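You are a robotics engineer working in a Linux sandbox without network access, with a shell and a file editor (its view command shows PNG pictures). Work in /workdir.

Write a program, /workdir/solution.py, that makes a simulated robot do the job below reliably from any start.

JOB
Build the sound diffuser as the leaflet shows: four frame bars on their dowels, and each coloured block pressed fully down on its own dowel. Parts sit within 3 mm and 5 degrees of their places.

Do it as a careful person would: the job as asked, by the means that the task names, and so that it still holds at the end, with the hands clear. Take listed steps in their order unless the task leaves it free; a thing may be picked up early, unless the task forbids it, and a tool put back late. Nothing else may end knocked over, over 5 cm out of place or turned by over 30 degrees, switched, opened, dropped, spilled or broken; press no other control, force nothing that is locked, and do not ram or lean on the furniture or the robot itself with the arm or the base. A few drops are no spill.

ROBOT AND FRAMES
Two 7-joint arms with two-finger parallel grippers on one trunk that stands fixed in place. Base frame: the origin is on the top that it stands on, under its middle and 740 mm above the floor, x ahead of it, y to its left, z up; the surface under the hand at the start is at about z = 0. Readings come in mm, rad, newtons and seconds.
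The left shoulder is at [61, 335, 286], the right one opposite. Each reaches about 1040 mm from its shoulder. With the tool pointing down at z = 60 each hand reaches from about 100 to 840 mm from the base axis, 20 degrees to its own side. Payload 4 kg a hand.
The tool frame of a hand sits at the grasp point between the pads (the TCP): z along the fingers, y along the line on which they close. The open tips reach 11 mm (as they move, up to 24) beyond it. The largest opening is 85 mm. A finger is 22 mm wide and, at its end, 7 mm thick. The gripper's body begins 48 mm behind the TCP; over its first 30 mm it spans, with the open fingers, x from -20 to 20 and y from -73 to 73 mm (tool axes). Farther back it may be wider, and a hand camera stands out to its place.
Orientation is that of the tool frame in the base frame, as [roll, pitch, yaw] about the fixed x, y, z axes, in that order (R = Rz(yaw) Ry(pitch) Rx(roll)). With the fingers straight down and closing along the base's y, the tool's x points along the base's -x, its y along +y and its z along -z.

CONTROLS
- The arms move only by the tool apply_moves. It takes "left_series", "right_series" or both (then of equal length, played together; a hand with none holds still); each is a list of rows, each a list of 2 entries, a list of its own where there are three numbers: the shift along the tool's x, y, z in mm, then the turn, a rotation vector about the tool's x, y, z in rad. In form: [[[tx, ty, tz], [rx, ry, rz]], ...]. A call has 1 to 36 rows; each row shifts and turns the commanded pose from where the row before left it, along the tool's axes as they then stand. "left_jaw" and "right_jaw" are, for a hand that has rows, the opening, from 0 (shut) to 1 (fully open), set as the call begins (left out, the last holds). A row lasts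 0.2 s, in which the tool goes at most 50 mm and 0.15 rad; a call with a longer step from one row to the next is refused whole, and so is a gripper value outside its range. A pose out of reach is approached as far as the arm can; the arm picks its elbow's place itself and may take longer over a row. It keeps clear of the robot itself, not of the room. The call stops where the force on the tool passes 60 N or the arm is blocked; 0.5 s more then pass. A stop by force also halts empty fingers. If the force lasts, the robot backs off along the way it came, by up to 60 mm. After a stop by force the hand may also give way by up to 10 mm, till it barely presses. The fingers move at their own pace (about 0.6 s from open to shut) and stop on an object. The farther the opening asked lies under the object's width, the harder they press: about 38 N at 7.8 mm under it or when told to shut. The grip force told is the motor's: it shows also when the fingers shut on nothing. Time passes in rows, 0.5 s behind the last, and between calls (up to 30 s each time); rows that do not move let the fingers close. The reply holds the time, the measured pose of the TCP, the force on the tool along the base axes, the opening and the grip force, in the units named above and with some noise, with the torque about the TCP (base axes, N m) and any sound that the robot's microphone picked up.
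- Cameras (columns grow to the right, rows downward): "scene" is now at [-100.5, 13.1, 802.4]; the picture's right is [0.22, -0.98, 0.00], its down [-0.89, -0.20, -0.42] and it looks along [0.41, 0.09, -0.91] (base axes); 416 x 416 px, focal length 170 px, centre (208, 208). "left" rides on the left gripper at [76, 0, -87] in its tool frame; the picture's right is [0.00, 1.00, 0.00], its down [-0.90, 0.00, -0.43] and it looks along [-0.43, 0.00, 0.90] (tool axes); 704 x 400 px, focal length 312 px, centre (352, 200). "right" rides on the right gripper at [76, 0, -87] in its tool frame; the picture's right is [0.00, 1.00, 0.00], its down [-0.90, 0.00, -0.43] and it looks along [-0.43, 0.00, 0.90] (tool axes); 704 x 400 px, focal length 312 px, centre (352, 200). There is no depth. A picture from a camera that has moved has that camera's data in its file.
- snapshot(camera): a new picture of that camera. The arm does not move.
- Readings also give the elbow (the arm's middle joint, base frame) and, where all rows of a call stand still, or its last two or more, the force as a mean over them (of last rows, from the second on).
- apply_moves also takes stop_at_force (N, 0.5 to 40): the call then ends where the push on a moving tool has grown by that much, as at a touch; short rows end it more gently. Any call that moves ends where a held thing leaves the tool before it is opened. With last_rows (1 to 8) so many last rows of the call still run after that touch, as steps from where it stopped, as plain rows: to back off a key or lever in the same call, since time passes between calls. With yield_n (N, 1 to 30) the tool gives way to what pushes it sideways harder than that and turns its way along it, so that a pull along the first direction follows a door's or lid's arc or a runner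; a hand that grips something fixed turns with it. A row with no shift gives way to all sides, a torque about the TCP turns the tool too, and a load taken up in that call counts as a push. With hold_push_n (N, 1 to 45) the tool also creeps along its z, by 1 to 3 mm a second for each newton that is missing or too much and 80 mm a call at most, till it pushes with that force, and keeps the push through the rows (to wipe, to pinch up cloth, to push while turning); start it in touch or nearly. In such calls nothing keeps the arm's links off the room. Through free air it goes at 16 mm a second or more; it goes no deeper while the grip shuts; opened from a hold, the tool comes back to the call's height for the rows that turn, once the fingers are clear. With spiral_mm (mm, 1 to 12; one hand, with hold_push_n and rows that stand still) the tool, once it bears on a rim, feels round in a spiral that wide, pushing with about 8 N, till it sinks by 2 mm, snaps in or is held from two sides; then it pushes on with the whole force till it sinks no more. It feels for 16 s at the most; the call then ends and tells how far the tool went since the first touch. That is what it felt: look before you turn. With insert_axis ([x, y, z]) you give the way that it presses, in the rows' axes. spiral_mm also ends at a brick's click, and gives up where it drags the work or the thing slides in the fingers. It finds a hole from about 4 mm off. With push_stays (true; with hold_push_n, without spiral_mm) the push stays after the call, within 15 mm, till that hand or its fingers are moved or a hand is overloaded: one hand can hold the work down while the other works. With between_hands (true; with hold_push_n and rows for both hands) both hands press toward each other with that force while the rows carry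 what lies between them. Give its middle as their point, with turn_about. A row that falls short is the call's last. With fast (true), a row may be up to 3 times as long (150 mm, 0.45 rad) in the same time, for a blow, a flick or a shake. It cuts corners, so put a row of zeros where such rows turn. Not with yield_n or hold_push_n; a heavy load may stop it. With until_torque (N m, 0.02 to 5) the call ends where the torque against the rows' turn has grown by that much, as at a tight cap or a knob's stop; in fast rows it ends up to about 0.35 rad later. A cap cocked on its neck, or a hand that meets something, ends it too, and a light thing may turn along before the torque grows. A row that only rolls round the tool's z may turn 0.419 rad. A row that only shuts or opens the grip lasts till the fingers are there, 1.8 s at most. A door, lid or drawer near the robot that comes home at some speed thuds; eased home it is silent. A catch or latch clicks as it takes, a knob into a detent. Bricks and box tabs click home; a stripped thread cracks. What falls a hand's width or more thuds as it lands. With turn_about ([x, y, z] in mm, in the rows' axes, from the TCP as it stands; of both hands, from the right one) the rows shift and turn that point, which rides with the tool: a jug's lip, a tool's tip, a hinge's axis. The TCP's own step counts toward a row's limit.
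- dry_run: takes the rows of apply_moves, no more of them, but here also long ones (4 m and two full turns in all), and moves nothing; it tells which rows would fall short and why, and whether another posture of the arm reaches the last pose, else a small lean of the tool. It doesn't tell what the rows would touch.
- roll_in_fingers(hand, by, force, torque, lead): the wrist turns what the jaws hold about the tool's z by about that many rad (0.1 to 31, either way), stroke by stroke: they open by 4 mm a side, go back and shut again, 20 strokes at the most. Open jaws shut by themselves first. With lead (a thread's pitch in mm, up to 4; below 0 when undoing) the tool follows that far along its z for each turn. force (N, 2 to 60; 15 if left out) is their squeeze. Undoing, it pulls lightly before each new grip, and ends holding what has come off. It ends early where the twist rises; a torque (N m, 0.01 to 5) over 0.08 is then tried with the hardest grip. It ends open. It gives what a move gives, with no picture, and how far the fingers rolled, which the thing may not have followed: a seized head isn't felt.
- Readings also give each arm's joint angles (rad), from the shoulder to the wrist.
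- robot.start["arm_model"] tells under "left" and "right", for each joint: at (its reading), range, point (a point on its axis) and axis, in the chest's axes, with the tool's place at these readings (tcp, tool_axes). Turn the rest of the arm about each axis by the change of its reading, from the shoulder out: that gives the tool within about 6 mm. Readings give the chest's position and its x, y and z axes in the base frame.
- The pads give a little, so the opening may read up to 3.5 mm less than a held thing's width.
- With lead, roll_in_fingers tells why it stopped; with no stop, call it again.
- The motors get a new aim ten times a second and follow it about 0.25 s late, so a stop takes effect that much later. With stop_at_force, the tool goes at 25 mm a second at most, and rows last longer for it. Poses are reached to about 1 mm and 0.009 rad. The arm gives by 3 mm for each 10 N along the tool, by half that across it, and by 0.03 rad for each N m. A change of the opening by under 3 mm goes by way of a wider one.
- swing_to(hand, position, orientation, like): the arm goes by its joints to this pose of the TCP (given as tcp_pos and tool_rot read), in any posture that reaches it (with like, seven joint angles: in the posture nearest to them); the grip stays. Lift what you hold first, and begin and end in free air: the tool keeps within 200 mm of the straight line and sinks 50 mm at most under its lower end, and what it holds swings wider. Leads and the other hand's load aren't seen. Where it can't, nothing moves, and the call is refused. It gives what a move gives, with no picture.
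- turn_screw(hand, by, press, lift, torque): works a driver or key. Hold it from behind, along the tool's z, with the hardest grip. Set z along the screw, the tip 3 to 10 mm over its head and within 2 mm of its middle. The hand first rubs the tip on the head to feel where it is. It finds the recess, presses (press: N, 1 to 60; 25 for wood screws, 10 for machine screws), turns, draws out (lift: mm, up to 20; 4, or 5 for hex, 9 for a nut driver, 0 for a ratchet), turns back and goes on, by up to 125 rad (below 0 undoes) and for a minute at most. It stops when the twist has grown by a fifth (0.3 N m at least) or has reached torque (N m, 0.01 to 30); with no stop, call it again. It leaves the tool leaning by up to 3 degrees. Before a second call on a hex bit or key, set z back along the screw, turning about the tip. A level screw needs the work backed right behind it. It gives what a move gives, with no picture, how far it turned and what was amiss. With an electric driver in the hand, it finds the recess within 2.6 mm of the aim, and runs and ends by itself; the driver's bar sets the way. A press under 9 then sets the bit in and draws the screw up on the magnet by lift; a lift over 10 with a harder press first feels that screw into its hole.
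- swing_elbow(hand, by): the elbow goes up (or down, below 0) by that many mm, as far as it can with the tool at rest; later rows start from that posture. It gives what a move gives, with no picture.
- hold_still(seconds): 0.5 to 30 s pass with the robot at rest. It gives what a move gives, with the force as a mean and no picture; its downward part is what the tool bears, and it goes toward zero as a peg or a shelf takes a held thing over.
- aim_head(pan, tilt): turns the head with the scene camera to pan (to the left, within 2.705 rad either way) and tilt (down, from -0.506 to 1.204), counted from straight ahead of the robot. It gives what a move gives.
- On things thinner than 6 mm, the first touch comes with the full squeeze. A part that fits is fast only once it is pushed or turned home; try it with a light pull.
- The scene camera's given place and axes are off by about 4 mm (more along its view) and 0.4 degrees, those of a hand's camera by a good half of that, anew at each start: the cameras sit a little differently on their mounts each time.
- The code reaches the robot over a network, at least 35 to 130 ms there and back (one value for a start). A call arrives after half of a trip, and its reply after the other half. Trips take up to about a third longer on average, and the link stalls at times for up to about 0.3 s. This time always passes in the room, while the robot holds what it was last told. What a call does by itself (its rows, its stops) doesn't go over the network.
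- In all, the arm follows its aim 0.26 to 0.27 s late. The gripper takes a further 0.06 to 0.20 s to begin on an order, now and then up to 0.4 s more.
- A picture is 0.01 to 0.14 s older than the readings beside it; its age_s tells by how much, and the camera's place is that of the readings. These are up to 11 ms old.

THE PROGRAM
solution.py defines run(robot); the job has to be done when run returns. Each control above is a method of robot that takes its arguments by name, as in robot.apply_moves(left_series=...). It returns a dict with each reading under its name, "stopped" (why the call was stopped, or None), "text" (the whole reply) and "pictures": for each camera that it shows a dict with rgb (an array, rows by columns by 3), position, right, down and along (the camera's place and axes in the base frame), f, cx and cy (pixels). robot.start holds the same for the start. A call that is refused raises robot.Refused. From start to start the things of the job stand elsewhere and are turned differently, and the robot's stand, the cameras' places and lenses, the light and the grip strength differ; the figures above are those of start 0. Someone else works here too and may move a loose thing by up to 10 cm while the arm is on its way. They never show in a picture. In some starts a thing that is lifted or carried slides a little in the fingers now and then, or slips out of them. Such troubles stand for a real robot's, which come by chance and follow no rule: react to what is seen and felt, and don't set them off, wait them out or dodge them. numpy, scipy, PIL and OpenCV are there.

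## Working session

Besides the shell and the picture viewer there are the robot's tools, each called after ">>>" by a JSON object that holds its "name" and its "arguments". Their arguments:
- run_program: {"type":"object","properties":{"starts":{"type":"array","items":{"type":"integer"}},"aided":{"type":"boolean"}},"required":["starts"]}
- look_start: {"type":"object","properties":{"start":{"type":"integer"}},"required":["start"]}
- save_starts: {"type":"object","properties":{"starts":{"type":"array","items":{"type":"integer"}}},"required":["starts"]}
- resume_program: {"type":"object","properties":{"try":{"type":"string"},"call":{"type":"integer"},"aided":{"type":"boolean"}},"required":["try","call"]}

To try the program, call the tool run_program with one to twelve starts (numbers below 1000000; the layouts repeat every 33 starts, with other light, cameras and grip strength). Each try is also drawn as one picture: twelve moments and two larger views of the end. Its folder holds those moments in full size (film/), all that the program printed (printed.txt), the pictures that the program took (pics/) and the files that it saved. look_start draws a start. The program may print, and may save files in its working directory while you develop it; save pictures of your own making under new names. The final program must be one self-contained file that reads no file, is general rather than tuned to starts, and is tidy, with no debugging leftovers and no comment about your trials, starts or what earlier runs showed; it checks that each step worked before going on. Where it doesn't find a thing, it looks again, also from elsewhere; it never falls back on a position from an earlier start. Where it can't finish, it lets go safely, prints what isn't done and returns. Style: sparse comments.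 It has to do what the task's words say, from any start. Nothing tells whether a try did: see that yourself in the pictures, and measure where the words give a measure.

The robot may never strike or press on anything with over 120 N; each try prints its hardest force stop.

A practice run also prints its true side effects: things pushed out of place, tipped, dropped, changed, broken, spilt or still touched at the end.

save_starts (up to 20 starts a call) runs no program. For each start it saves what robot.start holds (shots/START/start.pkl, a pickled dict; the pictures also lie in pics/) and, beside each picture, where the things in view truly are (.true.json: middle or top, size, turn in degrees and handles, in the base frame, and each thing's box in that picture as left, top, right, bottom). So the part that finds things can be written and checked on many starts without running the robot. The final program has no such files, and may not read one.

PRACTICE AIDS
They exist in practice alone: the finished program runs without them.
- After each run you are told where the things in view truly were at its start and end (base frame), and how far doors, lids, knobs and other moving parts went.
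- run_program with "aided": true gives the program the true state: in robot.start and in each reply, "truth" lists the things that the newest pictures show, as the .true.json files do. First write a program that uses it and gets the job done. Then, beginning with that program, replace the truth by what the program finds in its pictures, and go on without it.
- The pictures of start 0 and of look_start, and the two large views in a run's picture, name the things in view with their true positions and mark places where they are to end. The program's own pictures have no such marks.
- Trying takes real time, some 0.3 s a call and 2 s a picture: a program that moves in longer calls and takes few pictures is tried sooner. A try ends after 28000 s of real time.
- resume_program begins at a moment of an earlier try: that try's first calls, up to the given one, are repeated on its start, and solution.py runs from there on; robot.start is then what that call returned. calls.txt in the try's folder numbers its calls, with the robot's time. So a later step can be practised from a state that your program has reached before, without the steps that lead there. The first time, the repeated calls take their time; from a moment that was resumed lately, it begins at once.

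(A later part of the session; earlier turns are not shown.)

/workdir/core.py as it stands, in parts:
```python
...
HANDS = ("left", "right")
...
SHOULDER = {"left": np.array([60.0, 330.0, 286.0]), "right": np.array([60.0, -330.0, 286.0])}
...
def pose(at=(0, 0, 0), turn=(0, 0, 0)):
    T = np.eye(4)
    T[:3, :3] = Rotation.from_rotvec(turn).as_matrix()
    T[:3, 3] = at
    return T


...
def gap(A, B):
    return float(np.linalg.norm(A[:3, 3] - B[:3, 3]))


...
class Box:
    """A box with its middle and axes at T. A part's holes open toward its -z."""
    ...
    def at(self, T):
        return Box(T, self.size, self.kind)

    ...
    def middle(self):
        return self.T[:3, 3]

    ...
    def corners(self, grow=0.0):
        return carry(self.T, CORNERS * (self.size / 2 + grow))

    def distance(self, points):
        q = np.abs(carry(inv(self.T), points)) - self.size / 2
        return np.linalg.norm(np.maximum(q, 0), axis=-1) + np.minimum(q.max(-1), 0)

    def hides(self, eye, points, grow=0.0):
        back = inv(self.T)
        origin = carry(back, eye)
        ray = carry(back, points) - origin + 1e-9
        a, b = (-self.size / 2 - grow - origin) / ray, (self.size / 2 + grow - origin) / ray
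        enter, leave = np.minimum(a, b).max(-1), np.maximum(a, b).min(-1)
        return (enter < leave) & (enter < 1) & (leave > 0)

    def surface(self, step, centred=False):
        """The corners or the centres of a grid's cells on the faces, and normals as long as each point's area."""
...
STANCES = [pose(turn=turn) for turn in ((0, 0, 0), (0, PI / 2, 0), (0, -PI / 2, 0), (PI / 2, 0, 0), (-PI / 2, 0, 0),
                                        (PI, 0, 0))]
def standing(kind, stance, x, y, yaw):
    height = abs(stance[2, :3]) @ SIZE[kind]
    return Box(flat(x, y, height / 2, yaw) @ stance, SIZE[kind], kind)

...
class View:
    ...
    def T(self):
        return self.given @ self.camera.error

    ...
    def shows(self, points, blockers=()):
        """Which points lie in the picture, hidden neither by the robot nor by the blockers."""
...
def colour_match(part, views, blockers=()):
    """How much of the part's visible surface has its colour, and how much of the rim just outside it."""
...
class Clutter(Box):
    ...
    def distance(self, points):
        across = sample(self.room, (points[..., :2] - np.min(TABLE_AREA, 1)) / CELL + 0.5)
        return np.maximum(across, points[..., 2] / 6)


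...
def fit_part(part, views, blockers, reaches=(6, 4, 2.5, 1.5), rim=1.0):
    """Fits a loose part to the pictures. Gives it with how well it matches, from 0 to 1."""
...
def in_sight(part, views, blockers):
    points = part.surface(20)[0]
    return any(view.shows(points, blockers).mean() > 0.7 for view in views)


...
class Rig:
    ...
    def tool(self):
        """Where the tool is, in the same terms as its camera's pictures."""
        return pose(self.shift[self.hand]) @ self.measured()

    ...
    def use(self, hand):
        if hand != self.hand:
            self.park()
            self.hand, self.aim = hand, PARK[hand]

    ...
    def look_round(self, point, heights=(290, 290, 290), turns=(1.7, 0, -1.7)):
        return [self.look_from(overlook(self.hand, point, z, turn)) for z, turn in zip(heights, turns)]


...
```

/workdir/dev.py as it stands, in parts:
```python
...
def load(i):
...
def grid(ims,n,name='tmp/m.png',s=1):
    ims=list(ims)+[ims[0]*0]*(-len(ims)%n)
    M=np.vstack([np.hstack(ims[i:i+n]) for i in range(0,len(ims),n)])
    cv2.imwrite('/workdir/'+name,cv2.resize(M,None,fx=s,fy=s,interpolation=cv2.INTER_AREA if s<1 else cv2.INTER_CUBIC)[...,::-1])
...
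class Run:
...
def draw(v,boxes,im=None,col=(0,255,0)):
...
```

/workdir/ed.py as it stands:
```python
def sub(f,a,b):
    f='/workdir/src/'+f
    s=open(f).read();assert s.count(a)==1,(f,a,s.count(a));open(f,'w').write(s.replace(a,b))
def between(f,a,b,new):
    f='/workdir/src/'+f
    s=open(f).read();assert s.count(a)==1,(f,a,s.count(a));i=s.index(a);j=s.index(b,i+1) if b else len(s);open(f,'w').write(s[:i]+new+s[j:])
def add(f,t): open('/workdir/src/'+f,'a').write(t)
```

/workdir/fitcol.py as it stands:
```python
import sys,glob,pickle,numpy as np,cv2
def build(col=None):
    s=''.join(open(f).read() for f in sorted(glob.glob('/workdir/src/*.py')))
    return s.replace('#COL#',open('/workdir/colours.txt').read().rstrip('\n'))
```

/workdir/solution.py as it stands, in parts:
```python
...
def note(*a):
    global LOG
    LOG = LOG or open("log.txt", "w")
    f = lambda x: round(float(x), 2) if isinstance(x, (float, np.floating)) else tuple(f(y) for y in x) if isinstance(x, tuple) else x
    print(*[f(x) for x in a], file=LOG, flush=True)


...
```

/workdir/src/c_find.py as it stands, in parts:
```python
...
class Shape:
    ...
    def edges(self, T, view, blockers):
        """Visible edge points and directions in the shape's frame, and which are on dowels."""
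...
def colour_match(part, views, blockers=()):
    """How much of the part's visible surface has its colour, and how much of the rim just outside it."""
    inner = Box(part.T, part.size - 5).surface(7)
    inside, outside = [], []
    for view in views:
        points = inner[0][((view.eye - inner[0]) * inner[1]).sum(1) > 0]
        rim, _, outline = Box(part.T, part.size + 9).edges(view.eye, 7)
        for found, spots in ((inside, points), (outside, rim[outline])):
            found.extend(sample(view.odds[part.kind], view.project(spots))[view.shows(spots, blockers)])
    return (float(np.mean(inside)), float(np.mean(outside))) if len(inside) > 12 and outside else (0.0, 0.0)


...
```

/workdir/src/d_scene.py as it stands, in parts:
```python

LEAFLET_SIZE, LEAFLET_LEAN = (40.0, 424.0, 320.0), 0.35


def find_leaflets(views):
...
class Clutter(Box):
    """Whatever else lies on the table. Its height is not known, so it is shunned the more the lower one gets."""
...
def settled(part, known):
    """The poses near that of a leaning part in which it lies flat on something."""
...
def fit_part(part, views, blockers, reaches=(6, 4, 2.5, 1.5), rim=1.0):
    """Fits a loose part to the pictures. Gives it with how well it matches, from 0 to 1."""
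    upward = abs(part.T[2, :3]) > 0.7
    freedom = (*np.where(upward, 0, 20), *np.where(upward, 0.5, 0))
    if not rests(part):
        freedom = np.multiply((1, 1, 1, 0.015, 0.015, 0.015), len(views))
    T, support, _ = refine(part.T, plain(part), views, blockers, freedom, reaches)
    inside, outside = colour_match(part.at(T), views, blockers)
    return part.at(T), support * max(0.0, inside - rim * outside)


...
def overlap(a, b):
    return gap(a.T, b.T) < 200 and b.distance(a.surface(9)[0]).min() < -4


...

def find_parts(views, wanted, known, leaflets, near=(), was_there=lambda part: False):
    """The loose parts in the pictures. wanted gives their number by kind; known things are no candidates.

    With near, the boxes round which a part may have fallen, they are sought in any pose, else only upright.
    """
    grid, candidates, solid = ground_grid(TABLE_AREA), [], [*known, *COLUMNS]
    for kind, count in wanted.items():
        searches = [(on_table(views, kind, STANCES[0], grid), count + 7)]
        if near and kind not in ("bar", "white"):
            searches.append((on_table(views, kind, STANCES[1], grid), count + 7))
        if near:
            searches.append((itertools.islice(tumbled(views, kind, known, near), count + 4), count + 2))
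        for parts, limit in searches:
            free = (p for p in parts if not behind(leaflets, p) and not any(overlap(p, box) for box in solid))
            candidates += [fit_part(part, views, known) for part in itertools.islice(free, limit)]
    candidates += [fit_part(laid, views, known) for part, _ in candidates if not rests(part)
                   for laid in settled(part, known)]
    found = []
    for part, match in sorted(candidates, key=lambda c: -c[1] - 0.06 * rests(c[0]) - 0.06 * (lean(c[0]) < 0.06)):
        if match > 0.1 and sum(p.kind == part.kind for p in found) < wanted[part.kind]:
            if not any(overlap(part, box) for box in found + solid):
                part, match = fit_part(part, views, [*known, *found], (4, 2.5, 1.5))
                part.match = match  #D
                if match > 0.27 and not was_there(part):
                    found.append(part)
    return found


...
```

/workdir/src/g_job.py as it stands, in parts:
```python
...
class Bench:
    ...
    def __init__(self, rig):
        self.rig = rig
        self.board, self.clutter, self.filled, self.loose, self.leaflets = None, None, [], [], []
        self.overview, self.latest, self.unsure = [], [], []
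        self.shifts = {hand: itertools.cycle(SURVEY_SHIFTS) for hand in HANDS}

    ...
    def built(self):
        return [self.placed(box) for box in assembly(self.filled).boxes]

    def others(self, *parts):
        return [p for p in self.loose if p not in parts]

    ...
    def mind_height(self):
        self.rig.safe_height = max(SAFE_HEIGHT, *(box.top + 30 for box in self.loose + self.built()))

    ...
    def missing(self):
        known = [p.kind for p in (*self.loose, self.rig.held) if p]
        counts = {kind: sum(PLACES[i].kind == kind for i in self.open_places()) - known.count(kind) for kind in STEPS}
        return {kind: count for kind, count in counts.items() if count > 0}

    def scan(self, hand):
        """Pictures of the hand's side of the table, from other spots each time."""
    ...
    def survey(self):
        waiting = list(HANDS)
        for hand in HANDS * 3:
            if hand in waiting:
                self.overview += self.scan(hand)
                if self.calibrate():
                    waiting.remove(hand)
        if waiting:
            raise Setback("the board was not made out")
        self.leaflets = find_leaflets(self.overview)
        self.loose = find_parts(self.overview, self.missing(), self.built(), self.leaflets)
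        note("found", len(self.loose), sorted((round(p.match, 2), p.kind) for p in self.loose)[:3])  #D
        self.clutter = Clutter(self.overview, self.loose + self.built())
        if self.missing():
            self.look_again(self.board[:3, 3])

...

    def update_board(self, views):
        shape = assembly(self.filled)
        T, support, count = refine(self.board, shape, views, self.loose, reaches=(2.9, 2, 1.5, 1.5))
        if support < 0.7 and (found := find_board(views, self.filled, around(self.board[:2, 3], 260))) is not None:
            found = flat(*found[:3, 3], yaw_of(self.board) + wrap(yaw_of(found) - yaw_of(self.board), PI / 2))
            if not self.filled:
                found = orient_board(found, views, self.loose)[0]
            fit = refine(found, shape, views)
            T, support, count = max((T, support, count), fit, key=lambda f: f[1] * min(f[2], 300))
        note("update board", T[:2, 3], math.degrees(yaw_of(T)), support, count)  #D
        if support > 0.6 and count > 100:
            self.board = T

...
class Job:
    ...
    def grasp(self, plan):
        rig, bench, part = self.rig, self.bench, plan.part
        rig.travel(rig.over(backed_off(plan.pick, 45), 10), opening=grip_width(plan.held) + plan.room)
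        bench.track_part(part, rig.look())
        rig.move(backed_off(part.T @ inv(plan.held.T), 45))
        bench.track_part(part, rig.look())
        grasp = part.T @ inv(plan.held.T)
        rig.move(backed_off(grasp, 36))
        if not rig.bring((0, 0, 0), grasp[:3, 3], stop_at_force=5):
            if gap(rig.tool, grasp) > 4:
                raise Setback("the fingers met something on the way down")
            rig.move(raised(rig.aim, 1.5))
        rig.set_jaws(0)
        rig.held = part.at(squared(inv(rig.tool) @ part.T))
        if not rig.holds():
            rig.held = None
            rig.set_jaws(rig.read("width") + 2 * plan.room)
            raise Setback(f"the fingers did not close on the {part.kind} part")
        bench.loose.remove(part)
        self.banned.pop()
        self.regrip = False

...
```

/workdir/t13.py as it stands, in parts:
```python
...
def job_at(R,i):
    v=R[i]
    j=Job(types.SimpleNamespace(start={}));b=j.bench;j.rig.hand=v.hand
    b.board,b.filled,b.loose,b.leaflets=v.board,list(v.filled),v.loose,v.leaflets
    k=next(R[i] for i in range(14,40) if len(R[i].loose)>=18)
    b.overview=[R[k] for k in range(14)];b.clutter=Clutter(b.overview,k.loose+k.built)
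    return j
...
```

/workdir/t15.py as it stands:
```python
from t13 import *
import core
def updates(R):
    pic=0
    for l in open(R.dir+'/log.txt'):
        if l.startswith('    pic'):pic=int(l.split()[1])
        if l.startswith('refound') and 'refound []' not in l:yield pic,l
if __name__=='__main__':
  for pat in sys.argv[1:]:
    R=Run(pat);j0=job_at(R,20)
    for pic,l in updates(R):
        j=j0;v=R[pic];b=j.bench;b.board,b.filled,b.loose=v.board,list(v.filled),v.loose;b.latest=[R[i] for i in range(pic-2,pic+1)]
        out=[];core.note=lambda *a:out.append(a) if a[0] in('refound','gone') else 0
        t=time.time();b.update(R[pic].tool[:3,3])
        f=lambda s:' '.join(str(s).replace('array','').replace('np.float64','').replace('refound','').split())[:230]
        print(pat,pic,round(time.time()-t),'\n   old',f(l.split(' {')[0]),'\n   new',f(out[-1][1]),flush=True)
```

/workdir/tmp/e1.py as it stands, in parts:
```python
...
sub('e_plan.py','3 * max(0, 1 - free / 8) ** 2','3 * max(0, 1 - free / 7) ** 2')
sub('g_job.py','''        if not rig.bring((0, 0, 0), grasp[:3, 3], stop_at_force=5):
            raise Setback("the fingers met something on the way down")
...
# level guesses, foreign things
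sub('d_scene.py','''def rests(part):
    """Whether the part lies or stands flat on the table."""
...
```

View /workdir/tmp/m.png

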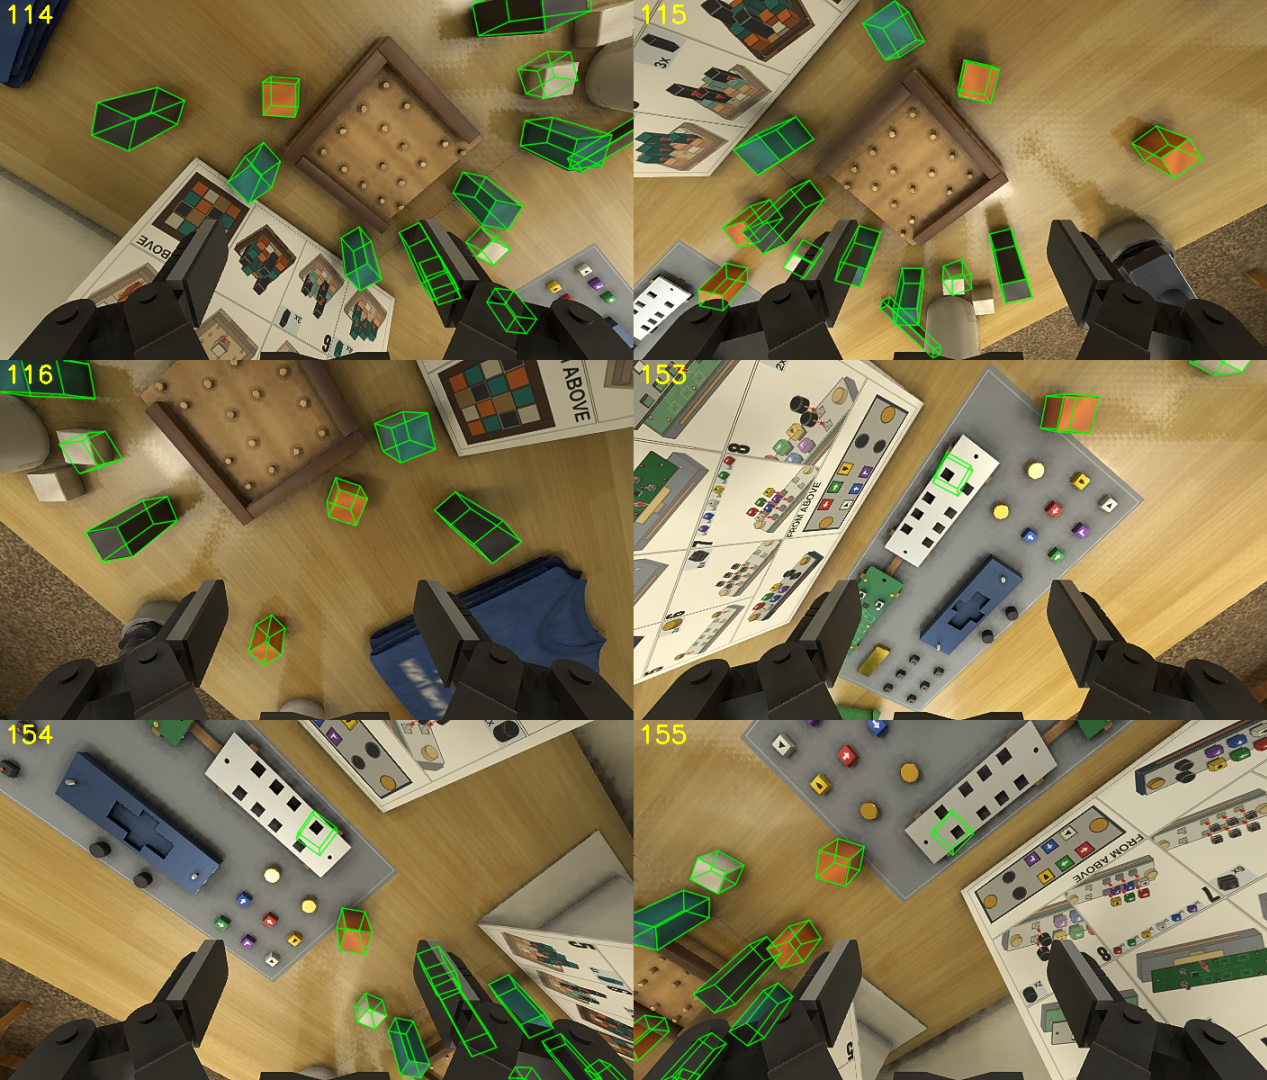

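```bash
cd /workdir && cat > t16.py <<'E'
from dev import *
M={}
for d in sorted(glob.glob('runs/01[89]_*')):
    try:R=Run(d.split('/')[1])
    except Exception: continue
    pic=0
    for l in open(R.dir+'/log.txt'):
        if l.startswith('    pic'):pic=int(l.split()[1])
        if l.startswith('refound'):
            V=[R[i] for i in range(pic-2,pic+1)];v=V[-1]
            for p in v.loose:
                bl=[q for q in v.loose if q is not p]+v.built
                if in_sight(p,V,bl):
                    M.setdefault(p.kind,[]).append((fit_part(p,V,bl,rim=.5)[1],fit_part(p,V,bl)[1]))
for k,m in M.items():
    m=np.array(m);print(k,len(m),np.sort(m[:,0])[:14],np.sort(m[:,1])[:14])
E
python t16.py; grep -h "^found" runs/01[4-9]*/log.txt | sed 's/np.float64//g' | cut -c1-60 | sort -k3 | head -8
```

```text
orange 34 [0.   0.   0.   0.   0.62 0.7  0.72 0.72 0.81 0.83 0.84 0.85 0.85 0.86] [0.   0.   0.   0.   0.62 0.7  0.72 0.72 0.81 0.81 0.83 0.85 0.85 0.86]
teal 37 [0.82 0.86 0.86 0.87 0.87 0.88 0.89 0.89 0.89 0.9  0.9  0.91 0.91 0.91] [0.81 0.82 0.86 0.86 0.87 0.88 0.89 0.89 0.89 0.89 0.9  0.91 0.91 0.91]
black 27 [0.51 0.67 0.77 0.81 0.82 0.83 0.83 0.84 0.85 0.85 0.85 0.86 0.86 0.88] [0.36 0.65 0.76 0.77 0.81 0.83 0.83 0.83 0.83 0.84 0.85 0.85 0.85 0.88]
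white 15 [0.52 0.58 0.58 0.62 0.66 0.7  0.72 0.77 0.8  0.82 0.88 0.89 0.94 0.96] [0.44 0.5  0.52 0.57 0.58 0.62 0.65 0.76 0.76 0.82 0.88 0.89 0.94 0.95]
bar 8 [0.   0.   0.05 0.19 0.84 0.86 0.91 0.96] [0.   0.   0.01 0.03 0.84 0.86 0.91 0.96]
found 18 [(0.33, 'white'), (0.58, 'white'), (0.64, 'bar')]
found 18 [(0.42, 'white'), (0.5, 'white'), (0.58, 'bar')]
found 18 [(0.42, 'white'), (0.62, 'teal'), (0.65, 'white')]
found 18 [(0.44, 'white'), (0.67, 'black'), (0.71, 'white')]
found 18 [(0.46, 'white'), (0.54, 'white'), (0.63, 'white')]
found 18 [(0.47, 'black'), (0.56, 'white'), (0.59, 'black')]
found 18 [(0.47, 'white'), (0.48, 'white'), (0.5, 'bar')]
found 18 [(0.49, 'white'), (0.5, 'white'), (0.58, 'bar')]
```

```bash
cd /workdir && grep -l "(0.33), 'white'\|(0.33, 'white'" runs/01[4-9]*/log.txt; cat > t17.py <<'E'
from t13 import *
R=Run('017_start19');j=job_at(R,20);b=j.bench
p=standing('white',STANCES[0],446,696,0)
print(b.clutter.distance(p.middle*(1,1,0)),fit_part(p,b.overview,())[1],b.clutter.room.shape)
for d in sorted(glob.glob('runs/01[4-9]_*')):
    try:R=Run(d.split('/')[1]);j=job_at(R,20)
    except Exception: continue
    b=j.bench;k=R[14]
    w=[(round(float(b.clutter.distance(p.middle*(1,1,0)))),p.kind,p.middle.round()[:2]) for p in k.loose]
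    m=[(round(fit_part(p,b.overview,[q for q in k.loose if q is not p]+k.built)[1],2),np.round(colour_match(p,b.overview,[q for q in k.loose if q is not p]+k.built),2),p.middle.round()[:2]) for p in k.loose if p.kind=='white']
    print(d[5:],min(w,key=lambda x:x[0]),min(m,key=lambda x:x[0]),flush=True)
E
python t17.py | sed 's/array//g'
```

```text
runs/019_start42/log.txt
0.0 0.07216427531374262 (414, 220)
014_start2 (15, 'bar', ([297., 357.])) (0.69, ([0.92, 0.1 ]), ([136., 200.]))
014_start5 (34, 'bar', ([286., 437.])) (0.54, ([0.81, 0.1 ]), ([ 89., 162.]))
014_start6 (46, 'bar', ([460., 527.])) (0.59, ([0.85, 0.15]), ([157., 322.]))
014_start7 (30, 'black', ([485.,  42.])) (0.47, ([0.75, 0.16]), ([ 53., 200.]))
014_start8 (35, 'bar', ([372., 436.])) (0.49, ([0.77, 0.2 ]), ([125., 256.]))
014_start9 (24, 'black', ([482., 140.])) (0.56, ([0.86, 0.23]), ([211., 504.]))
015_start11 (22, 'bar', ([346., 347.])) (0.58, ([0.8 , 0.13]), ([105., 182.]))
015_start14 (45, 'teal', ([458., 137.])) (0.64, ([0.88, 0.13]), ([300., 153.]))
016_start11 (22, 'bar', ([346., 347.])) (0.57, ([0.81, 0.14]), ([105., 182.]))
016_start16 (36, 'black', ([ 464., -157.])) (0.64, ([0.93, 0.18]), ([161., -32.]))
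016_start18 (36, 'bar', ([450., 336.])) (0.56, ([0.92, 0.22]), ([ 386., -160.]))
016_start19 (31, 'teal', ([475., 272.])) (0.51, ([0.88, 0.26]), ([139., 252.]))
017_start19 (31, 'teal', ([475., 272.])) (0.51, ([0.9 , 0.26]), ([139., 253.]))
017_start20 (26, 'bar', ([245., 545.])) (0.68, ([0.98, 0.07]), ([413., 442.]))
017_start21 (29, 'orange', ([435., 260.])) (0.43, ([0.94, 0.34]), ([333., 361.]))
018_start22 (15, 'bar', ([333., 353.])) (0.55, ([0.97, 0.25]), ([ 164., -190.]))
018_start23 (23, 'black', ([357., 461.])) (0.56, ([0.9, 0.2]), ([475., 117.]))
018_start24 (34, 'white', ([455., 539.])) (0.6, ([0.95, 0.15]), ([404., 405.]))
018_start27 (19, 'bar', ([425., 350.])) (0.72, ([0.99, 0.11]), ([ 487., -261.]))
018_start28 (28, 'teal', ([456., 575.])) (0.67, ([0.86, 0.1 ]), ([152., 467.]))
018_start29 (28, 'teal', ([465., 467.])) (0.69, ([0.92, 0.1 ]), ([173., 244.]))
019_start30 (31, 'bar', ([428., 440.])) (0.47, ([0.85, 0.22]), ([288., 233.]))
019_start31 (35, 'bar', ([282., 337.])) (0.52, ([0.82, 0.15]), ([393., 135.]))
019_start35 (16, 'bar', ([299., 356.])) (0.71, ([0.9 , 0.06]), ([136., 199.]))
019_start36 (24, 'teal', ([339., 246.])) (0.56, ([0.89, 0.17]), ([132.,   9.]))
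019_start37 (24, 'white', ([350., 475.])) (0.73, ([0.94, 0.11]), ([350., 475.]))
019_start38 (34, 'black', ([172., 488.])) (0.41, ([0.69, 0.18]), ([ 89., 161.]))
019_start41 (35, 'bar', ([373., 436.])) (0.45, ([0.76, 0.23]), ([127., 255.]))
019_start42 (35, 'bar', ([338., 535.])) (0.34, ([0.77, 0.27]), ([213., 505.]))
019_start51 (35, 'bar', ([450., 335.])) (0.51, ([0.95, 0.19]), ([430., 259.]))
019_start52 (35, 'orange', ([322., 535.])) (0.46, ([0.89, 0.31]), ([235., 448.]))
```

```bash
cd /workdir && cat > t18.py <<'E'
from t13 import *
R=Run('017_start19');ims=[]
for i in (114,116,155,150):
    v=R[i];im=(v.rgb*(.55+.45*v.clear[...,None])).astype(np.uint8);im=draw(v,[standing('white',STANCES[0],132,312,0),standing('white',STANCES[0],138,261,0)],im);ims.append(im)
grid(ims,2)
def nearest(part,views,n):
    return sorted((v for v in views if v.shows(part.corners()).mean()>.4),key=lambda v:gap(v.T,part.T))[:n]
for d in ['019_start42','019_start38','017_start21','019_start41','019_start52','019_start30']:
    R=Run(d);j=job_at(R,20);b=j.bench;k=R[14]
    for p in k.loose:
        if p.kind=='white':
            bl=[q for q in k.loose if q is not p]+k.built
            print(d,p.middle.round(),[round(fit_part(p,nearest(p,b.overview,n),bl)[1],2) for n in (20,6,4,3)],[round(fit_part(p,[v],bl)[1],2) for v in nearest(p,b.overview,9)])
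E
python t18.py
```

```text
019_start42 [ 148. -108.   18.] [0.66, 0.66, 0.71, 0.72] [0.99, 0.83, 0.58, 0.76, 0.84, 0.67]
019_start42 [270. 367.  18.] [0.56, 0.53, 0.58, 0.66] [0.77, 0.75, 0.68, 0.55, 0.3, 0.77, 0.84, 0.76, 0.53]
019_start42 [213. 505.  18.] [0.32, 0.32, 0.37, 0.27] [0.0, 0.44, 0.63, 0.74, 0.73, 0.03]
019_start38 [452.  86.  18.] [0.78, 0.83, 0.83, 0.81] [0.76, 0.96, 0.81, 0.9, 0.89, 0.91, 0.81, 0.98, 0.85]
019_start38 [419. 259.  18.] [0.64, 0.64, 0.63, 0.72] [0.92, 0.91, 0.81, 0.83, 0.93, 0.68]
019_start38 [ 89. 161.  18.] [0.41, 0.36, 0.35, 0.5] [0.66, 0.49, 0.51, 0.19, 0.55, 0.68, 0.59, 0.74]
017_start21 [222.  -1.  18.] [0.67, 0.64, 0.67, 0.74] [0.73, 0.79, 0.94, 0.54, 0.67, 0.69, 0.73, 0.88, 0.7]
017_start21 [ 99. 202.  18.] [0.5, 0.48, 0.56, 0.54] [0.54, 0.67, 0.64, 0.67, 0.38, 0.76, 0.86, 0.71, 0.8]
017_start21 [333. 361.  18.] [0.43, 0.37, 0.59, 0.59] [0.0, 0.6, 0.87, 0.0, 0.69, 0.19, 0.59, 0.28, 0.75]
019_start41 [477. 190.  18.] [0.78, 0.75, 0.73, 0.73] [0.8, 0.79, 0.67, 0.76, 0.89, 0.86, 0.97, 0.81, 0.71]
019_start41 [ 472. -165.   18.] [0.72, 0.75, 0.64, 0.72] [0.8, 0.92, 0.77, 0.44, 0.91, 0.96, 0.85]
019_start41 [127. 255.  18.] [0.45, 0.45, 0.5, 0.49] [0.55, 0.52, 0.61, 0.5, 0.26, 0.32]
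019_start52 [140. 254.  18.] [0.59, 0.63, 0.61, 0.63] [0.55, 0.7, 0.57, 0.71, 0.88, 0.66, 0.78]
019_start52 [332. 425.  18.] [0.54, 0.51, 0.53, 0.61] [0.61, 0.59, 0.78, 0.49, 0.86, 0.67, 0.34, 0.85, 0.93]
019_start52 [235. 448.  18.] [0.46, 0.45, 0.38, 0.38] [0.36, 0.74, 0.2, 0.54, 0.06, 0.83, 0.78, 0.91, 0.17]
019_start30 [407. -59.  18.] [0.58, 0.61, 0.63, 0.67] [0.83, 0.89, 0.87, 0.88, 0.91, 0.82, 0.89, 0.79, 0.53]
019_start30 [461. 201.  18.] [0.48, 0.52, 0.53, 0.55] [0.73, 0.73, 0.56, 0.69, 0.66, 0.7, 0.74, 0.56, 0.37]
019_start30 [288. 233.  18.] [0.49, 0.53, 0.5, 0.66] [0.76, 0.75, 0.67, 0.07, 0.52, 0.59, 0.6, 0.89, 0.59]
```

View /workdir/tmp/m.png

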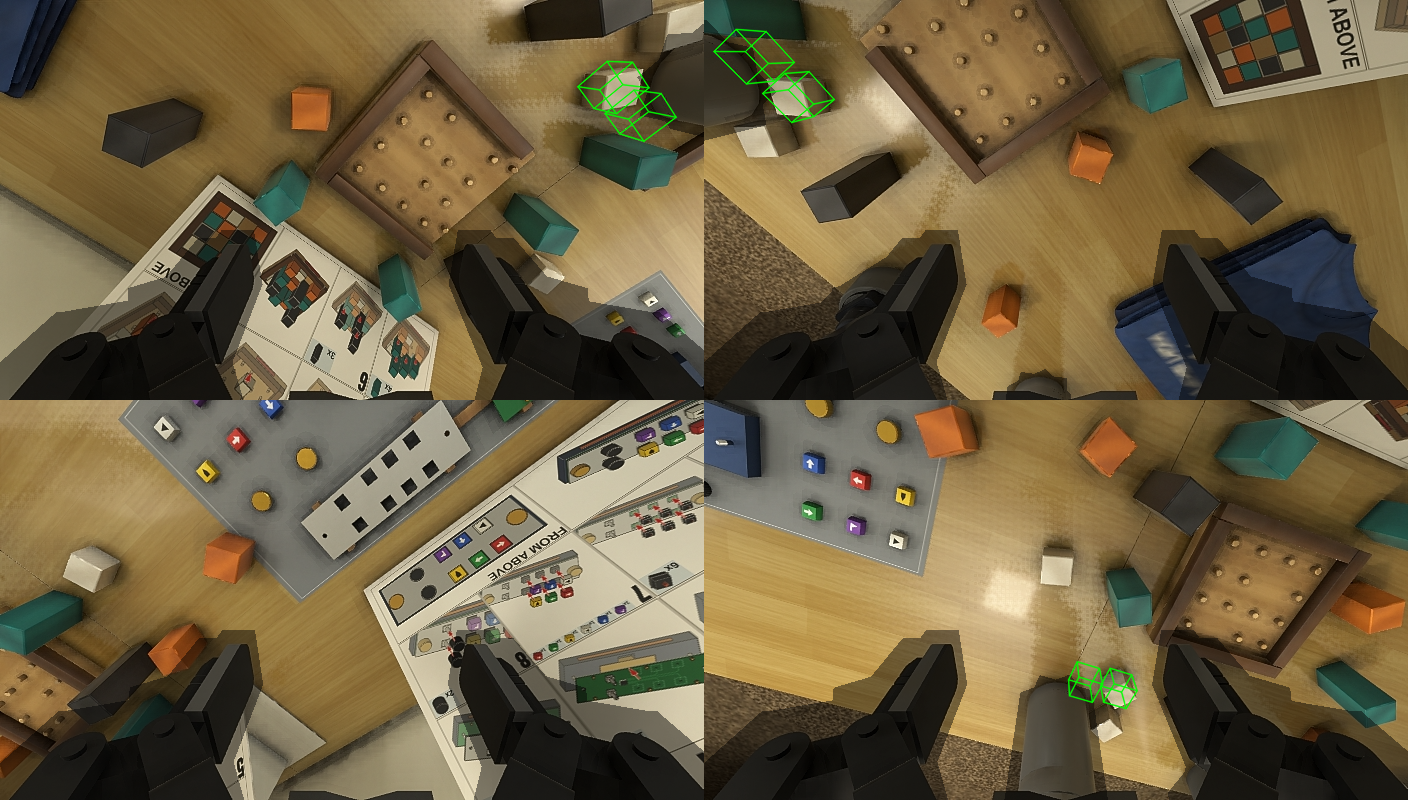

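```bash
cd /workdir && python - <<'E'
from ed import *
sub('d_scene.py','''def find_parts(views, wanted, known, leaflets, near=(), was_there=lambda part: False):
    """The loose parts in the pictures. wanted gives their number by kind; known things are no candidates.
''','''def find_parts(views, wanted, known, leaflets, near=(), least=lambda part: LEAST_MATCH):
    """The loose parts in the pictures, with their matches. wanted gives their number by kind.
''')
sub('d_scene.py','''    found = []
    for part, match in sorted(candidates''','''    found = {}
    for part, match in sorted(candidates''')
sub('d_scene.py','''for box in found + solid):
                part, match = fit_part(part, views, [*known, *found], (4, 2.5, 1.5))
                part.match = match  #D
                if match > 0.27 and not was_there(part):
                    found.append(part)
''','''for box in [*found, *solid]):
                part, match = fit_part(part, views, [*known, *found], (4, 2.5, 1.5))
                if match > least(part):
                    found[part] = match
''')
sub('d_scene.py','LEAFLET_SIZE, LEAFLET_LEAN = (40.0, 424.0, 320.0), 0.35\n','LEAFLET_SIZE, LEAFLET_LEAN = (40.0, 424.0, 320.0), 0.35\nLEAST_MATCH, SURE_MATCH = 0.25, 0.48\n')
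between('g_job.py','''        self.loose = find_parts(self.overview''','    def update_board','''        found = find_parts(self.overview, self.missing(), self.built(), self.leaflets)
        note("found", len(found), sorted((round(m, 2), p.kind) for p, m in found.items())[:3])  #D
        self.clutter = Clutter(self.overview, [*found, *self.built()])
        self.loose = [part for part, match in found.items() if match > self.least_match(part)]
        if self.missing():
            self.look_again(self.board[:3, 3])

    def least_match(self, part):
        """Pieces of the other things on the table may look a little like parts."""
        return SURE_MATCH if self.clutter.distance(part.middle * (1, 1, 0)) < 1 else LEAST_MATCH

    def looks(self, point):
        """Pictures from round the point, round the board, over the whole table and round the faint parts."""
        rig = self.rig
        yield rig.look_round(point)
        if np.linalg.norm((point - self.board[:3, 3])[:2]) > 80:
            yield rig.look_round(self.board[:3, 3])
        for hand in [rig.hand] if rig.held else sorted(HANDS, key=lambda h: h != rig.hand):
            yield self.scan(hand)
        for part in self.faint[:2]:
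            rig.use(rig.hand if rig.held else min(HANDS, key=lambda h: np.linalg.norm(SHOULDER[h] - part.middle)))
            yield rig.look_round(part.middle)

    def look_again(self, point):
        """Looks, beginning at the point, till no part is missing or faint."""
        self.latest = []
        for views in self.looks(point):
            self.latest += views
            self.update(point)
            if not (self.missing() or self.faint):
                break

    def update(self, point):
        """Brings all that the latest pictures show up to date. Something may have fallen near the point."""
        views, self.loose = self.latest, self.others(*self.faint)
        self.update_board(views)
        for part in list(self.loose):
            blockers = self.others(part) + self.built()
            if in_sight(part, views, blockers):
                fitted, match = fit_part(part, views, blockers, rim=0.5)
                part.T = fitted.T
                if match < 0.33:
                    note("gone", part.kind, part.middle, match)  #D
                    self.loose.remove(part)
        known = self.loose + self.built()
        near = known + [Box(pose((*point[:2], 0)), (160, 160, 30))]
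        found = find_parts(views, self.missing(), known, self.leaflets, near, self.least_match)
        note("refound", [(p.kind, p.middle.round(), p.T[2, :3].round(2), round(m, 2)) for p, m in found.items()], self.missing())  #D
        self.loose += found
        self.unsure += found
        self.faint = [part for part, match in found.items() if match < SURE_MATCH]
        self.mind_height()

''')
sub('g_job.py','self.overview, self.latest, self.unsure = [], [], []','self.overview, self.latest, self.unsure, self.faint = [], [], [], []')
sub('g_job.py','''        bench.loose.remove(part)
        self.banned.pop()''','''        bench.loose.remove(part)
        bench.faint = [other for other in bench.faint if other is not part]
        self.banned.pop()''')
E
python -c "import dev"; cat > t19.py <<'E'
from t13 import *
R=Run('017_start20');j=job_at(R,20);b=j.bench;v=R[38];V=[R[i] for i in (36,37,38)]
b.board,b.filled,b.loose=v.board,list(v.filled),v.loose;b.latest=V
core.note=print
b.update(v.tool[:3,3]);p=b.loose[-1];known=b.others(p)+b.built()
print([q.middle for q in b.loose if q.kind=='bar'])
print(p.middle,p.bottom,fit_part(p,V,known)[1],colour_match(p,V,known))
for q in settled(p,known):
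    f,m=fit_part(q,V,known);print(f.middle,m,colour_match(f,V,known),[overlap(f,k) for k in known if k.kind=='bar'],[k.distance(f.surface(9)[0]).min() for k in known if k.kind=='bar'])
grid([draw(x,[q for q in b.loose if q.kind=='bar']) for x in V[:2]],2)
for d in sorted(glob.glob('runs/01[89]_*'))[:10]:
    D=pickle.load(open(d+'/views.pkl','rb'));print(D['model']['left']['point'][0],D['model']['right']['point'][0],D['views'][0]['reading']['chest position'],D['views'][0]['reading']['chest axes'][0])
E
python t19.py
```

```text
update board [296.68 187.93] -92.43425919220603 0.9280575539568345 278
refound [('bar', array([297., 482.,   7.]), array([ 0.01, -0.28,  0.96]), 0.93)] {'bar': 1}
[array([288.48, 463.72,   9.  ]), array([ 288.84, -144.92,    9.  ]), array([413.4, 175.4,   9. ]), array([297.28, 481.83,   7.34])]
[297.28 481.83   7.34] -4.304819111314212 0.9074323537665582 (0.9915236234664917, 0.0108574740588665)
[297.59 482.86   9.  ] 0.5871810875410896 (0.993579089641571, 0.27971234917640686) [np.False_, False, False] [np.float64(1.8737307007367008), np.float64(591.4313329768727), np.float64(204.1757436667011)]
[60.0, 330.0, -128.3] [60.0, -330.0, -128.3] [0.1, 0.0, 285.6] [1.0, 0.0, 0.0]
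[60.0, 330.0, -128.3] [60.0, -330.0, -128.3] [0.1, -0.1, 286.0] [1.0, 0.0, 0.0]
[60.0, 330.0, -128.3] [60.0, -330.0, -128.3] [-0.0, 0.2, 285.8] [1.0, -0.0001, 0.0]
[60.0, 330.0, -128.3] [60.0, -330.0, -128.3] [-0.1, -0.0, 285.8] [1.0, 0.0, 0.0]
[60.0, 330.0, -128.3] [60.0, -330.0, -128.3] [-0.2, 0.1, 285.7] [1.0, 0.0, 0.0]
[60.0, 330.0, -128.3] [60.0, -330.0, -128.3] [-0.0, 0.2, 285.9] [1.0, 0.0, 0.0]
[60.0, 330.0, -128.3] [60.0, -330.0, -128.3] [-0.1, 0.1, 285.8] [1.0, -0.0001, 0.0]
[60.0, 330.0, -128.3] [60.0, -330.0, -128.3] [-0.1, -0.1, 285.6] [1.0, -0.0001, 0.0]
[60.0, 330.0, -128.3] [60.0, -330.0, -128.3] [-0.0, -0.1, 285.7] [1.0, 0.0, 0.0]
[60.0, 330.0, -128.3] [60.0, -330.0, -128.3] [0.1, -0.0, 285.8] [1.0, 0.0, 0.0]
```

View /workdir/tmp/m.png

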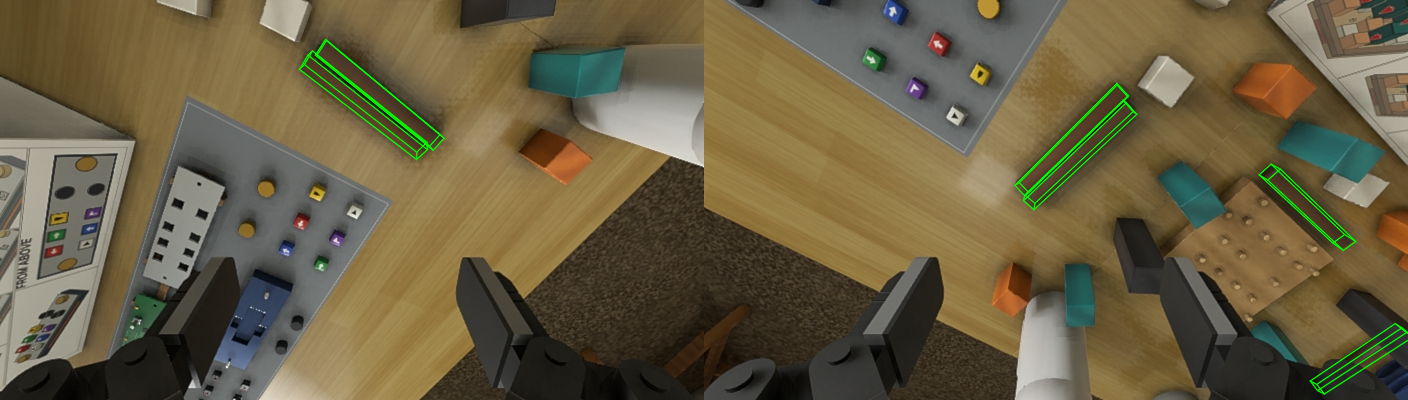

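```bash
cd /workdir && python - <<'E'
from ed import *
sub('c_find.py','''    inside, outside = [], []
    for view in views:
        points = inner[0][((view.eye - inner[0]) * inner[1]).sum(1) > 0]
        rim, _, outline = Box(part.T, part.size + 9).edges(view.eye, 7)
        for found, spots in ((inside, points), (outside, rim[outline])):
''','''    inside, outside = [], []
    for view in views:
        points = inner[0][((view.eye - inner[0]) * inner[1]).sum(1) > 0]
        rim, _, outline = Box(part.T, part.size + 9).edges(view.eye, 7)
        for twin in (box for box in blockers if box.kind == part.kind):
            outline &= ~twin.hides(view.eye, 2 * rim - view.eye, 1.5)
        for found, spots in ((inside, points), (outside, rim[outline])):
''')
sub('d_scene.py','''    return part.at(T), support * max(0.0, inside - rim * outside)
''','''    sunk = np.clip(-part.at(T).bottom / 12 - 0.15, 0, 1)
    return part.at(T), support * max(0.0, inside - rim * outside) * (1 - sunk)
''')
E
python -c "import dev"; sed -i "s/b.update(R\[pic\]/b.faint=[];b.update(R[pic]/" t15.py; (python t15.py 017_start19 016_start11 016_start19 > tmp/a.txt 2>&1 &); python t15.py 017_start20 017_start21 016_start16 016_start18 | cut -c1-170; sleep 20; cut -c1-170 tmp/a.txt
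```

```text
017_start20 17 2 
   old [('bar', ([302., 512., 9.]), ([0., 0., 1.]), 0.89)] 
   new [('bar', ([302., 512., 9.]), ([ 0., -0., 1.]), (0.9))]
017_start20 24 2 
   old [('bar', ([ 289., -146., 9.]), ([0., 0., 1.]), 0.93)] 
   new [('bar', ([ 289., -146., 9.]), ([0., 0., 1.]), (0.92))]
017_start20 31 2 
   old [('bar', ([414., 174., 9.]), ([0., 0., 1.]), 0.9)] 
   new [('bar', ([414., 174., 9.]), ([ 0., -1., -0.]), (0.9))]
017_start20 38 2 
   old [('bar', ([297., 482., 7.]), ([ 0.01, -0.28, 0.96]), 0.93)] 
   new [('bar', ([298., 483., 9.]), ([0., 0., 1.]), (0.85))]
017_start20 44 2 
   old [('bar', ([ 289., -143., 9.]), ([0., 0., 1.]), 0.92)] 
   new [('bar', ([ 289., -143., 9.]), ([ 0., -0., 1.]), (0.92))]
017_start20 51 1 
   old [('bar', ([ 229., -157., 9.]), ([0., 0., 1.]), 0.87)] 
   new [('bar', ([ 229., -157., 9.]), ([0., 0., 1.]), (0.87))]
017_start20 83 2 
   old [('bar', ([277., -54., 9.]), ([0., 0., 1.]), 0.89)] 
   new [('bar', ([277., -54., 9.]), ([0., 0., 1.]), (0.89))]
017_start20 101 1 
   old [('white', ([ 178., -166., 18.]), ([0., 0., 1.]), 0.75)] 
   new [('white', ([ 178., -166., 18.]), ([0., 0., 1.]), (0.75))]
017_start21 22 2 
   old [('bar', ([279., 64., 26.]), ([-0.01, -0.28, 0.96]), 0.73)] 
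   new [('bar', ([278., 66., 31.]), ([ 0.04, -0.01, 1. ]), (0.78))]
017_start21 44 3 
   old [('teal', ([ 401., -165., 42.]), ([0., 0., 1.]), 0.92), ('white', ([ 396., -118., 18.]), ([0., 0., 1.]), 0.78)] 
   new [('teal', ([ 401., -165., 42.]), ([0., 0., 1.]), (0.92)), ('white', ([ 396., -118., 18.]), ([ 1., 0., -0.]), (0.81))]
017_start21 83 2 
   old [('teal', ([184., 219., 55.]), ([1. , 0.01, 0. ]), 0.83)] 
   new [('teal', ([184., 219., 55.]), ([ 0.01, -1. , -0.01]), (0.95))]
016_start16 31 2 
   old [('bar', ([ 325., -191., 30.]), ([0.22, 0.21, 0.95]), 0.67)] 
   new [('bar', ([ 323., -194., 28.]), ([0.21, 0.18, 0.96]), (0.71))]
016_start16 44 2 
   old [('bar', ([ 207., -107., 26.]), ([ 0.21, -0.96, 0.17]), 0.71)] 
   new [('bar', ([ 207., -107., 26.]), ([ 0.21, -0.96, 0.17]), (0.82))]
016_start16 66 1 
   old [('white', ([ 238., -272., 18.]), ([0., 0., 1.]), 0.7)] 
   new [('white', ([ 238., -272., 18.]), ([0., 0., 1.]), (0.7))]
016_start16 75 1 
   old [('white', ([ 150., -323., 18.]), ([0., 0., 1.]), 0.65)] 
   new [('white', ([ 150., -323., 18.]), ([0., 0., 1.]), (0.65))]
016_start16 112 4 
   old [('teal', ([388., 62., 18.]), ([-1., 0., 0.]), 0.97), ('black', ([499., -61., 54.]), ([-0.7 , 0.01, 0.72]), 0.78)] 
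   new [('teal', ([388., 62., 18.]), ([-1., 0., 0.]), (0.97)), ('black', ([499., -61., 54.]), ([-0.7 , 0.01, 0.72]), (0.78))]
016_start18 18 2 
   old [('bar', ([269., 180., 9.]), ([0., 0., 1.]), 0.94)] 
   new [('bar', ([269., 180., 9.]), ([-0., -0., -1.]), (0.94))]
016_start18 47 2 
   old [('bar', ([204., 283., 83.]), ([-1., -0., 0.]), 0.66)] 
   new [('bar', ([204., 283., 84.]), ([-1., 0., -0.]), (0.64))]
016_start18 68 2 
   old [('bar', ([314., -58., 32.]), ([ 0.02, -0.55, 0.84]), 0.61)] 
   new [('bar', ([314., -58., 32.]), ([ 0.02, -0.55, 0.84]), (0.66))]
016_start18 98 1 
   old [('orange', ([305., -26., 50.]), ([ 0.03, -0. , 1. ]), 0.84)] 
   new [('orange', ([305., -26., 50.]), ([ 0.03, -0. , 1. ]), (0.84))]
016_start18 109 1 
   old [('orange', ([ 226., -170., 18.]), ([-1., 0., 0.]), 0.91)] 
   new [('orange', ([ 226., -170., 18.]), ([-1., -0., -0.]), (0.94))]
017_start19 22 2 
   old [('bar', ([406., -29., 9.]), ([0., 0., 1.]), 0.94)] 
   new [('bar', ([406., -29., 9.]), ([0., 0., 1.]), (0.94))]
017_start19 29 2 
   old [('bar', ([ 413., -115., 9.]), ([0., 0., 1.]), 0.93)] 
   new [('bar', ([ 413., -115., 9.]), ([0., 0., 1.]), (0.93))]
017_start19 36 3 
   old [('bar', ([370., 456., 9.]), ([0., 0., 1.]), 0.96), ('orange', ([383., 562., 30.]), ([0., 0., 1.]), 0.95)] 
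   new [('bar', ([370., 456., 9.]), ([ 0., -1., -0.]), (0.96)), ('orange', ([383., 562., 30.]), ([-0., 0., 1.]), (0.95))]
017_start19 50 1 
   old [('bar', ([ 490., -112., 9.]), ([0., 0., 1.]), 0.93)] 
   new [('bar', ([ 490., -112., 9.]), ([ 0., -0., 1.]), (0.93))]
017_start19 60 2 
   old [('bar', ([ 443., -122., 9.]), ([0., 0., 1.]), 0.84)] 
   new [('bar', ([ 443., -122., 9.]), ([0., 0., 1.]), (0.84))]
017_start19 78 1 
   old [('bar', ([ 355., -111., 9.]), ([0., 0., 1.]), 0.91)] 
   new [('bar', ([ 355., -111., 9.]), ([-0., 1., -0.]), (0.92))]
017_start19 104 2 
   old [('bar', ([ 327., -131., 9.]), ([0., 0., 1.]), 0.94)] 
   new [('bar', ([ 327., -131., 9.]), ([ 0., -1., -0.]), (0.94))]
017_start19 116 2 
   old [('white', ([446., 696., 18.]), ([0., 0., 1.]), 0.6), ('white', ([ 68., 251., 18.]), ([0., 0., 1.]), 0.57)] 
   new [('white', ([446., 696., 18.]), ([0., 0., 1.]), (0.6)), ('white', ([ 68., 251., 18.]), ([0., 0., 1.]), (0.57))]
017_start19 155 1 
   old [('white', ([132., 312., 18.]), ([0., 0., 1.]), 0.41)] 
   new [('white', ([132., 312., 18.]), ([0., 0., 1.]), (0.41))]
017_start19 172 2 
   old [('teal', ([466., 70., 42.]), ([0., 0., 1.]), 0.91)] 
   new [('teal', ([466., 70., 43.]), ([-0., 0., 1.]), (0.91))]
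017_start19 185 2 
   old [('teal', ([418., 3., 42.]), ([0., 0., 1.]), 0.93)] 
   new [('teal', ([418., 3., 42.]), ([-0., 0., 1.]), (0.93))]
017_start19 198 2 
   old [('teal', ([467., 2., 18.]), ([-1., 0., 0.]), 0.94)] 
   new [('teal', ([467., 2., 18.]), ([-1., 0., 0.]), (0.94))]
016_start11 18 2 
   old [('bar', ([348., -13., 34.]), ([ 0.06, 0.04, -1. ]), 0.75)] 
   new [('bar', ([348., -13., 34.]), ([ 0.06, 0.04, -1. ]), (0.76))]
016_start11 42 2 
   old [('bar', ([ 275., -318., 9.]), ([0., 0., 1.]), 0.88)] 
   new [('bar', ([ 275., -318., 9.]), ([-0., -1., 0.]), (0.88))]
016_start11 54 1 
   old [('white', ([318., 29., 44.]), ([-0.02, -0.35, -0.94]), 0.86)] 
   new [('white', ([318., 29., 44.]), ([-0.02, -0.35, -0.94]), (0.86))]
016_start11 78 1 
   old [('orange', ([497., 253., 18.]), ([-1., -0., 0.]), 0.79)] 
   new [('orange', ([496., 252., 18.]), ([0., 1., 0.]), (0.8))]
016_start11 107 1 
   old [('orange', ([ 96., 215., 18.]), ([-1., -0., 0.]), 0.96)] 
   new [('orange', ([ 96., 215., 18.]), ([-1., -0., 0.]), (0.96))]
016_start19 19 2 
   old [('bar', ([312., 261., 30.]), ([-0.26, 0.96, 0.12]), 0.83)] 
   new [('bar', ([312., 261., 30.]), ([-0.26, 0.96, 0.12]), (0.83))]
016_start19 45 2 
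   old [('teal', ([183., 251., 18.]), ([-1., 0., 0.]), 0.94)] 
   new [('teal', ([183., 251., 18.]), ([-1., 0., 0.]), (0.94))]
016_start19 68 2 
   old [('white', ([286., 204., 37.]), ([ 0.01, -0. , -1. ]), 0.81)] 
   new [('white', ([286., 204., 37.]), ([ 0.01, -0. , -1. ]), (0.83))]
016_start19 89 2 
   old [('black', ([500., -88., 55.]), ([0., 0., 1.]), 0.91), ('orange', ([374., -50., 18.]), ([-1., -0., 0.]), 0.81)] 
   new [('black', ([500., -88., 55.]), ([0., 0., 1.]), (0.91)), ('orange', ([374., -50., 18.]), ([ 1., 0., -0.]), (0.86))]
016_start19 95 1 
   old [('orange', ([299., 1., 30.]), ([0., 0., 1.]), 0.94)] 
   new [('orange', ([299., 1., 30.]), ([-0., 0., 1.]), (0.94))]
016_start19 104 2 
   old [('orange', ([334., 320., 18.]), ([-1., 0., 0.]), 0.9)] 
   new [('orange', ([334., 320., 18.]), ([-1., 0., 0.]), (0.9))]
016_start19 114 1 
   old [('orange', ([ 220., -144., 18.]), ([-1., -0., 0.]), 0.94)] 
   new [('orange', ([ 219., -145., 18.]), ([-0., -1., 0.]), (0.94))]
016_start19 128 1 
   old [('orange', ([358., 302., 18.]), ([-1., 0., 0.]), 0.86)] 
   new [('orange', ([358., 301., 18.]), ([ 1., -0., -0.]), (0.84))]
016_start19 158 2 
   old [('teal', ([281., 294., 18.]), ([-1., 0., 0.]), 0.87)] 
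   new [('teal', ([281., 294., 18.]), ([-1., -0., 0.]), (0.92))]
```

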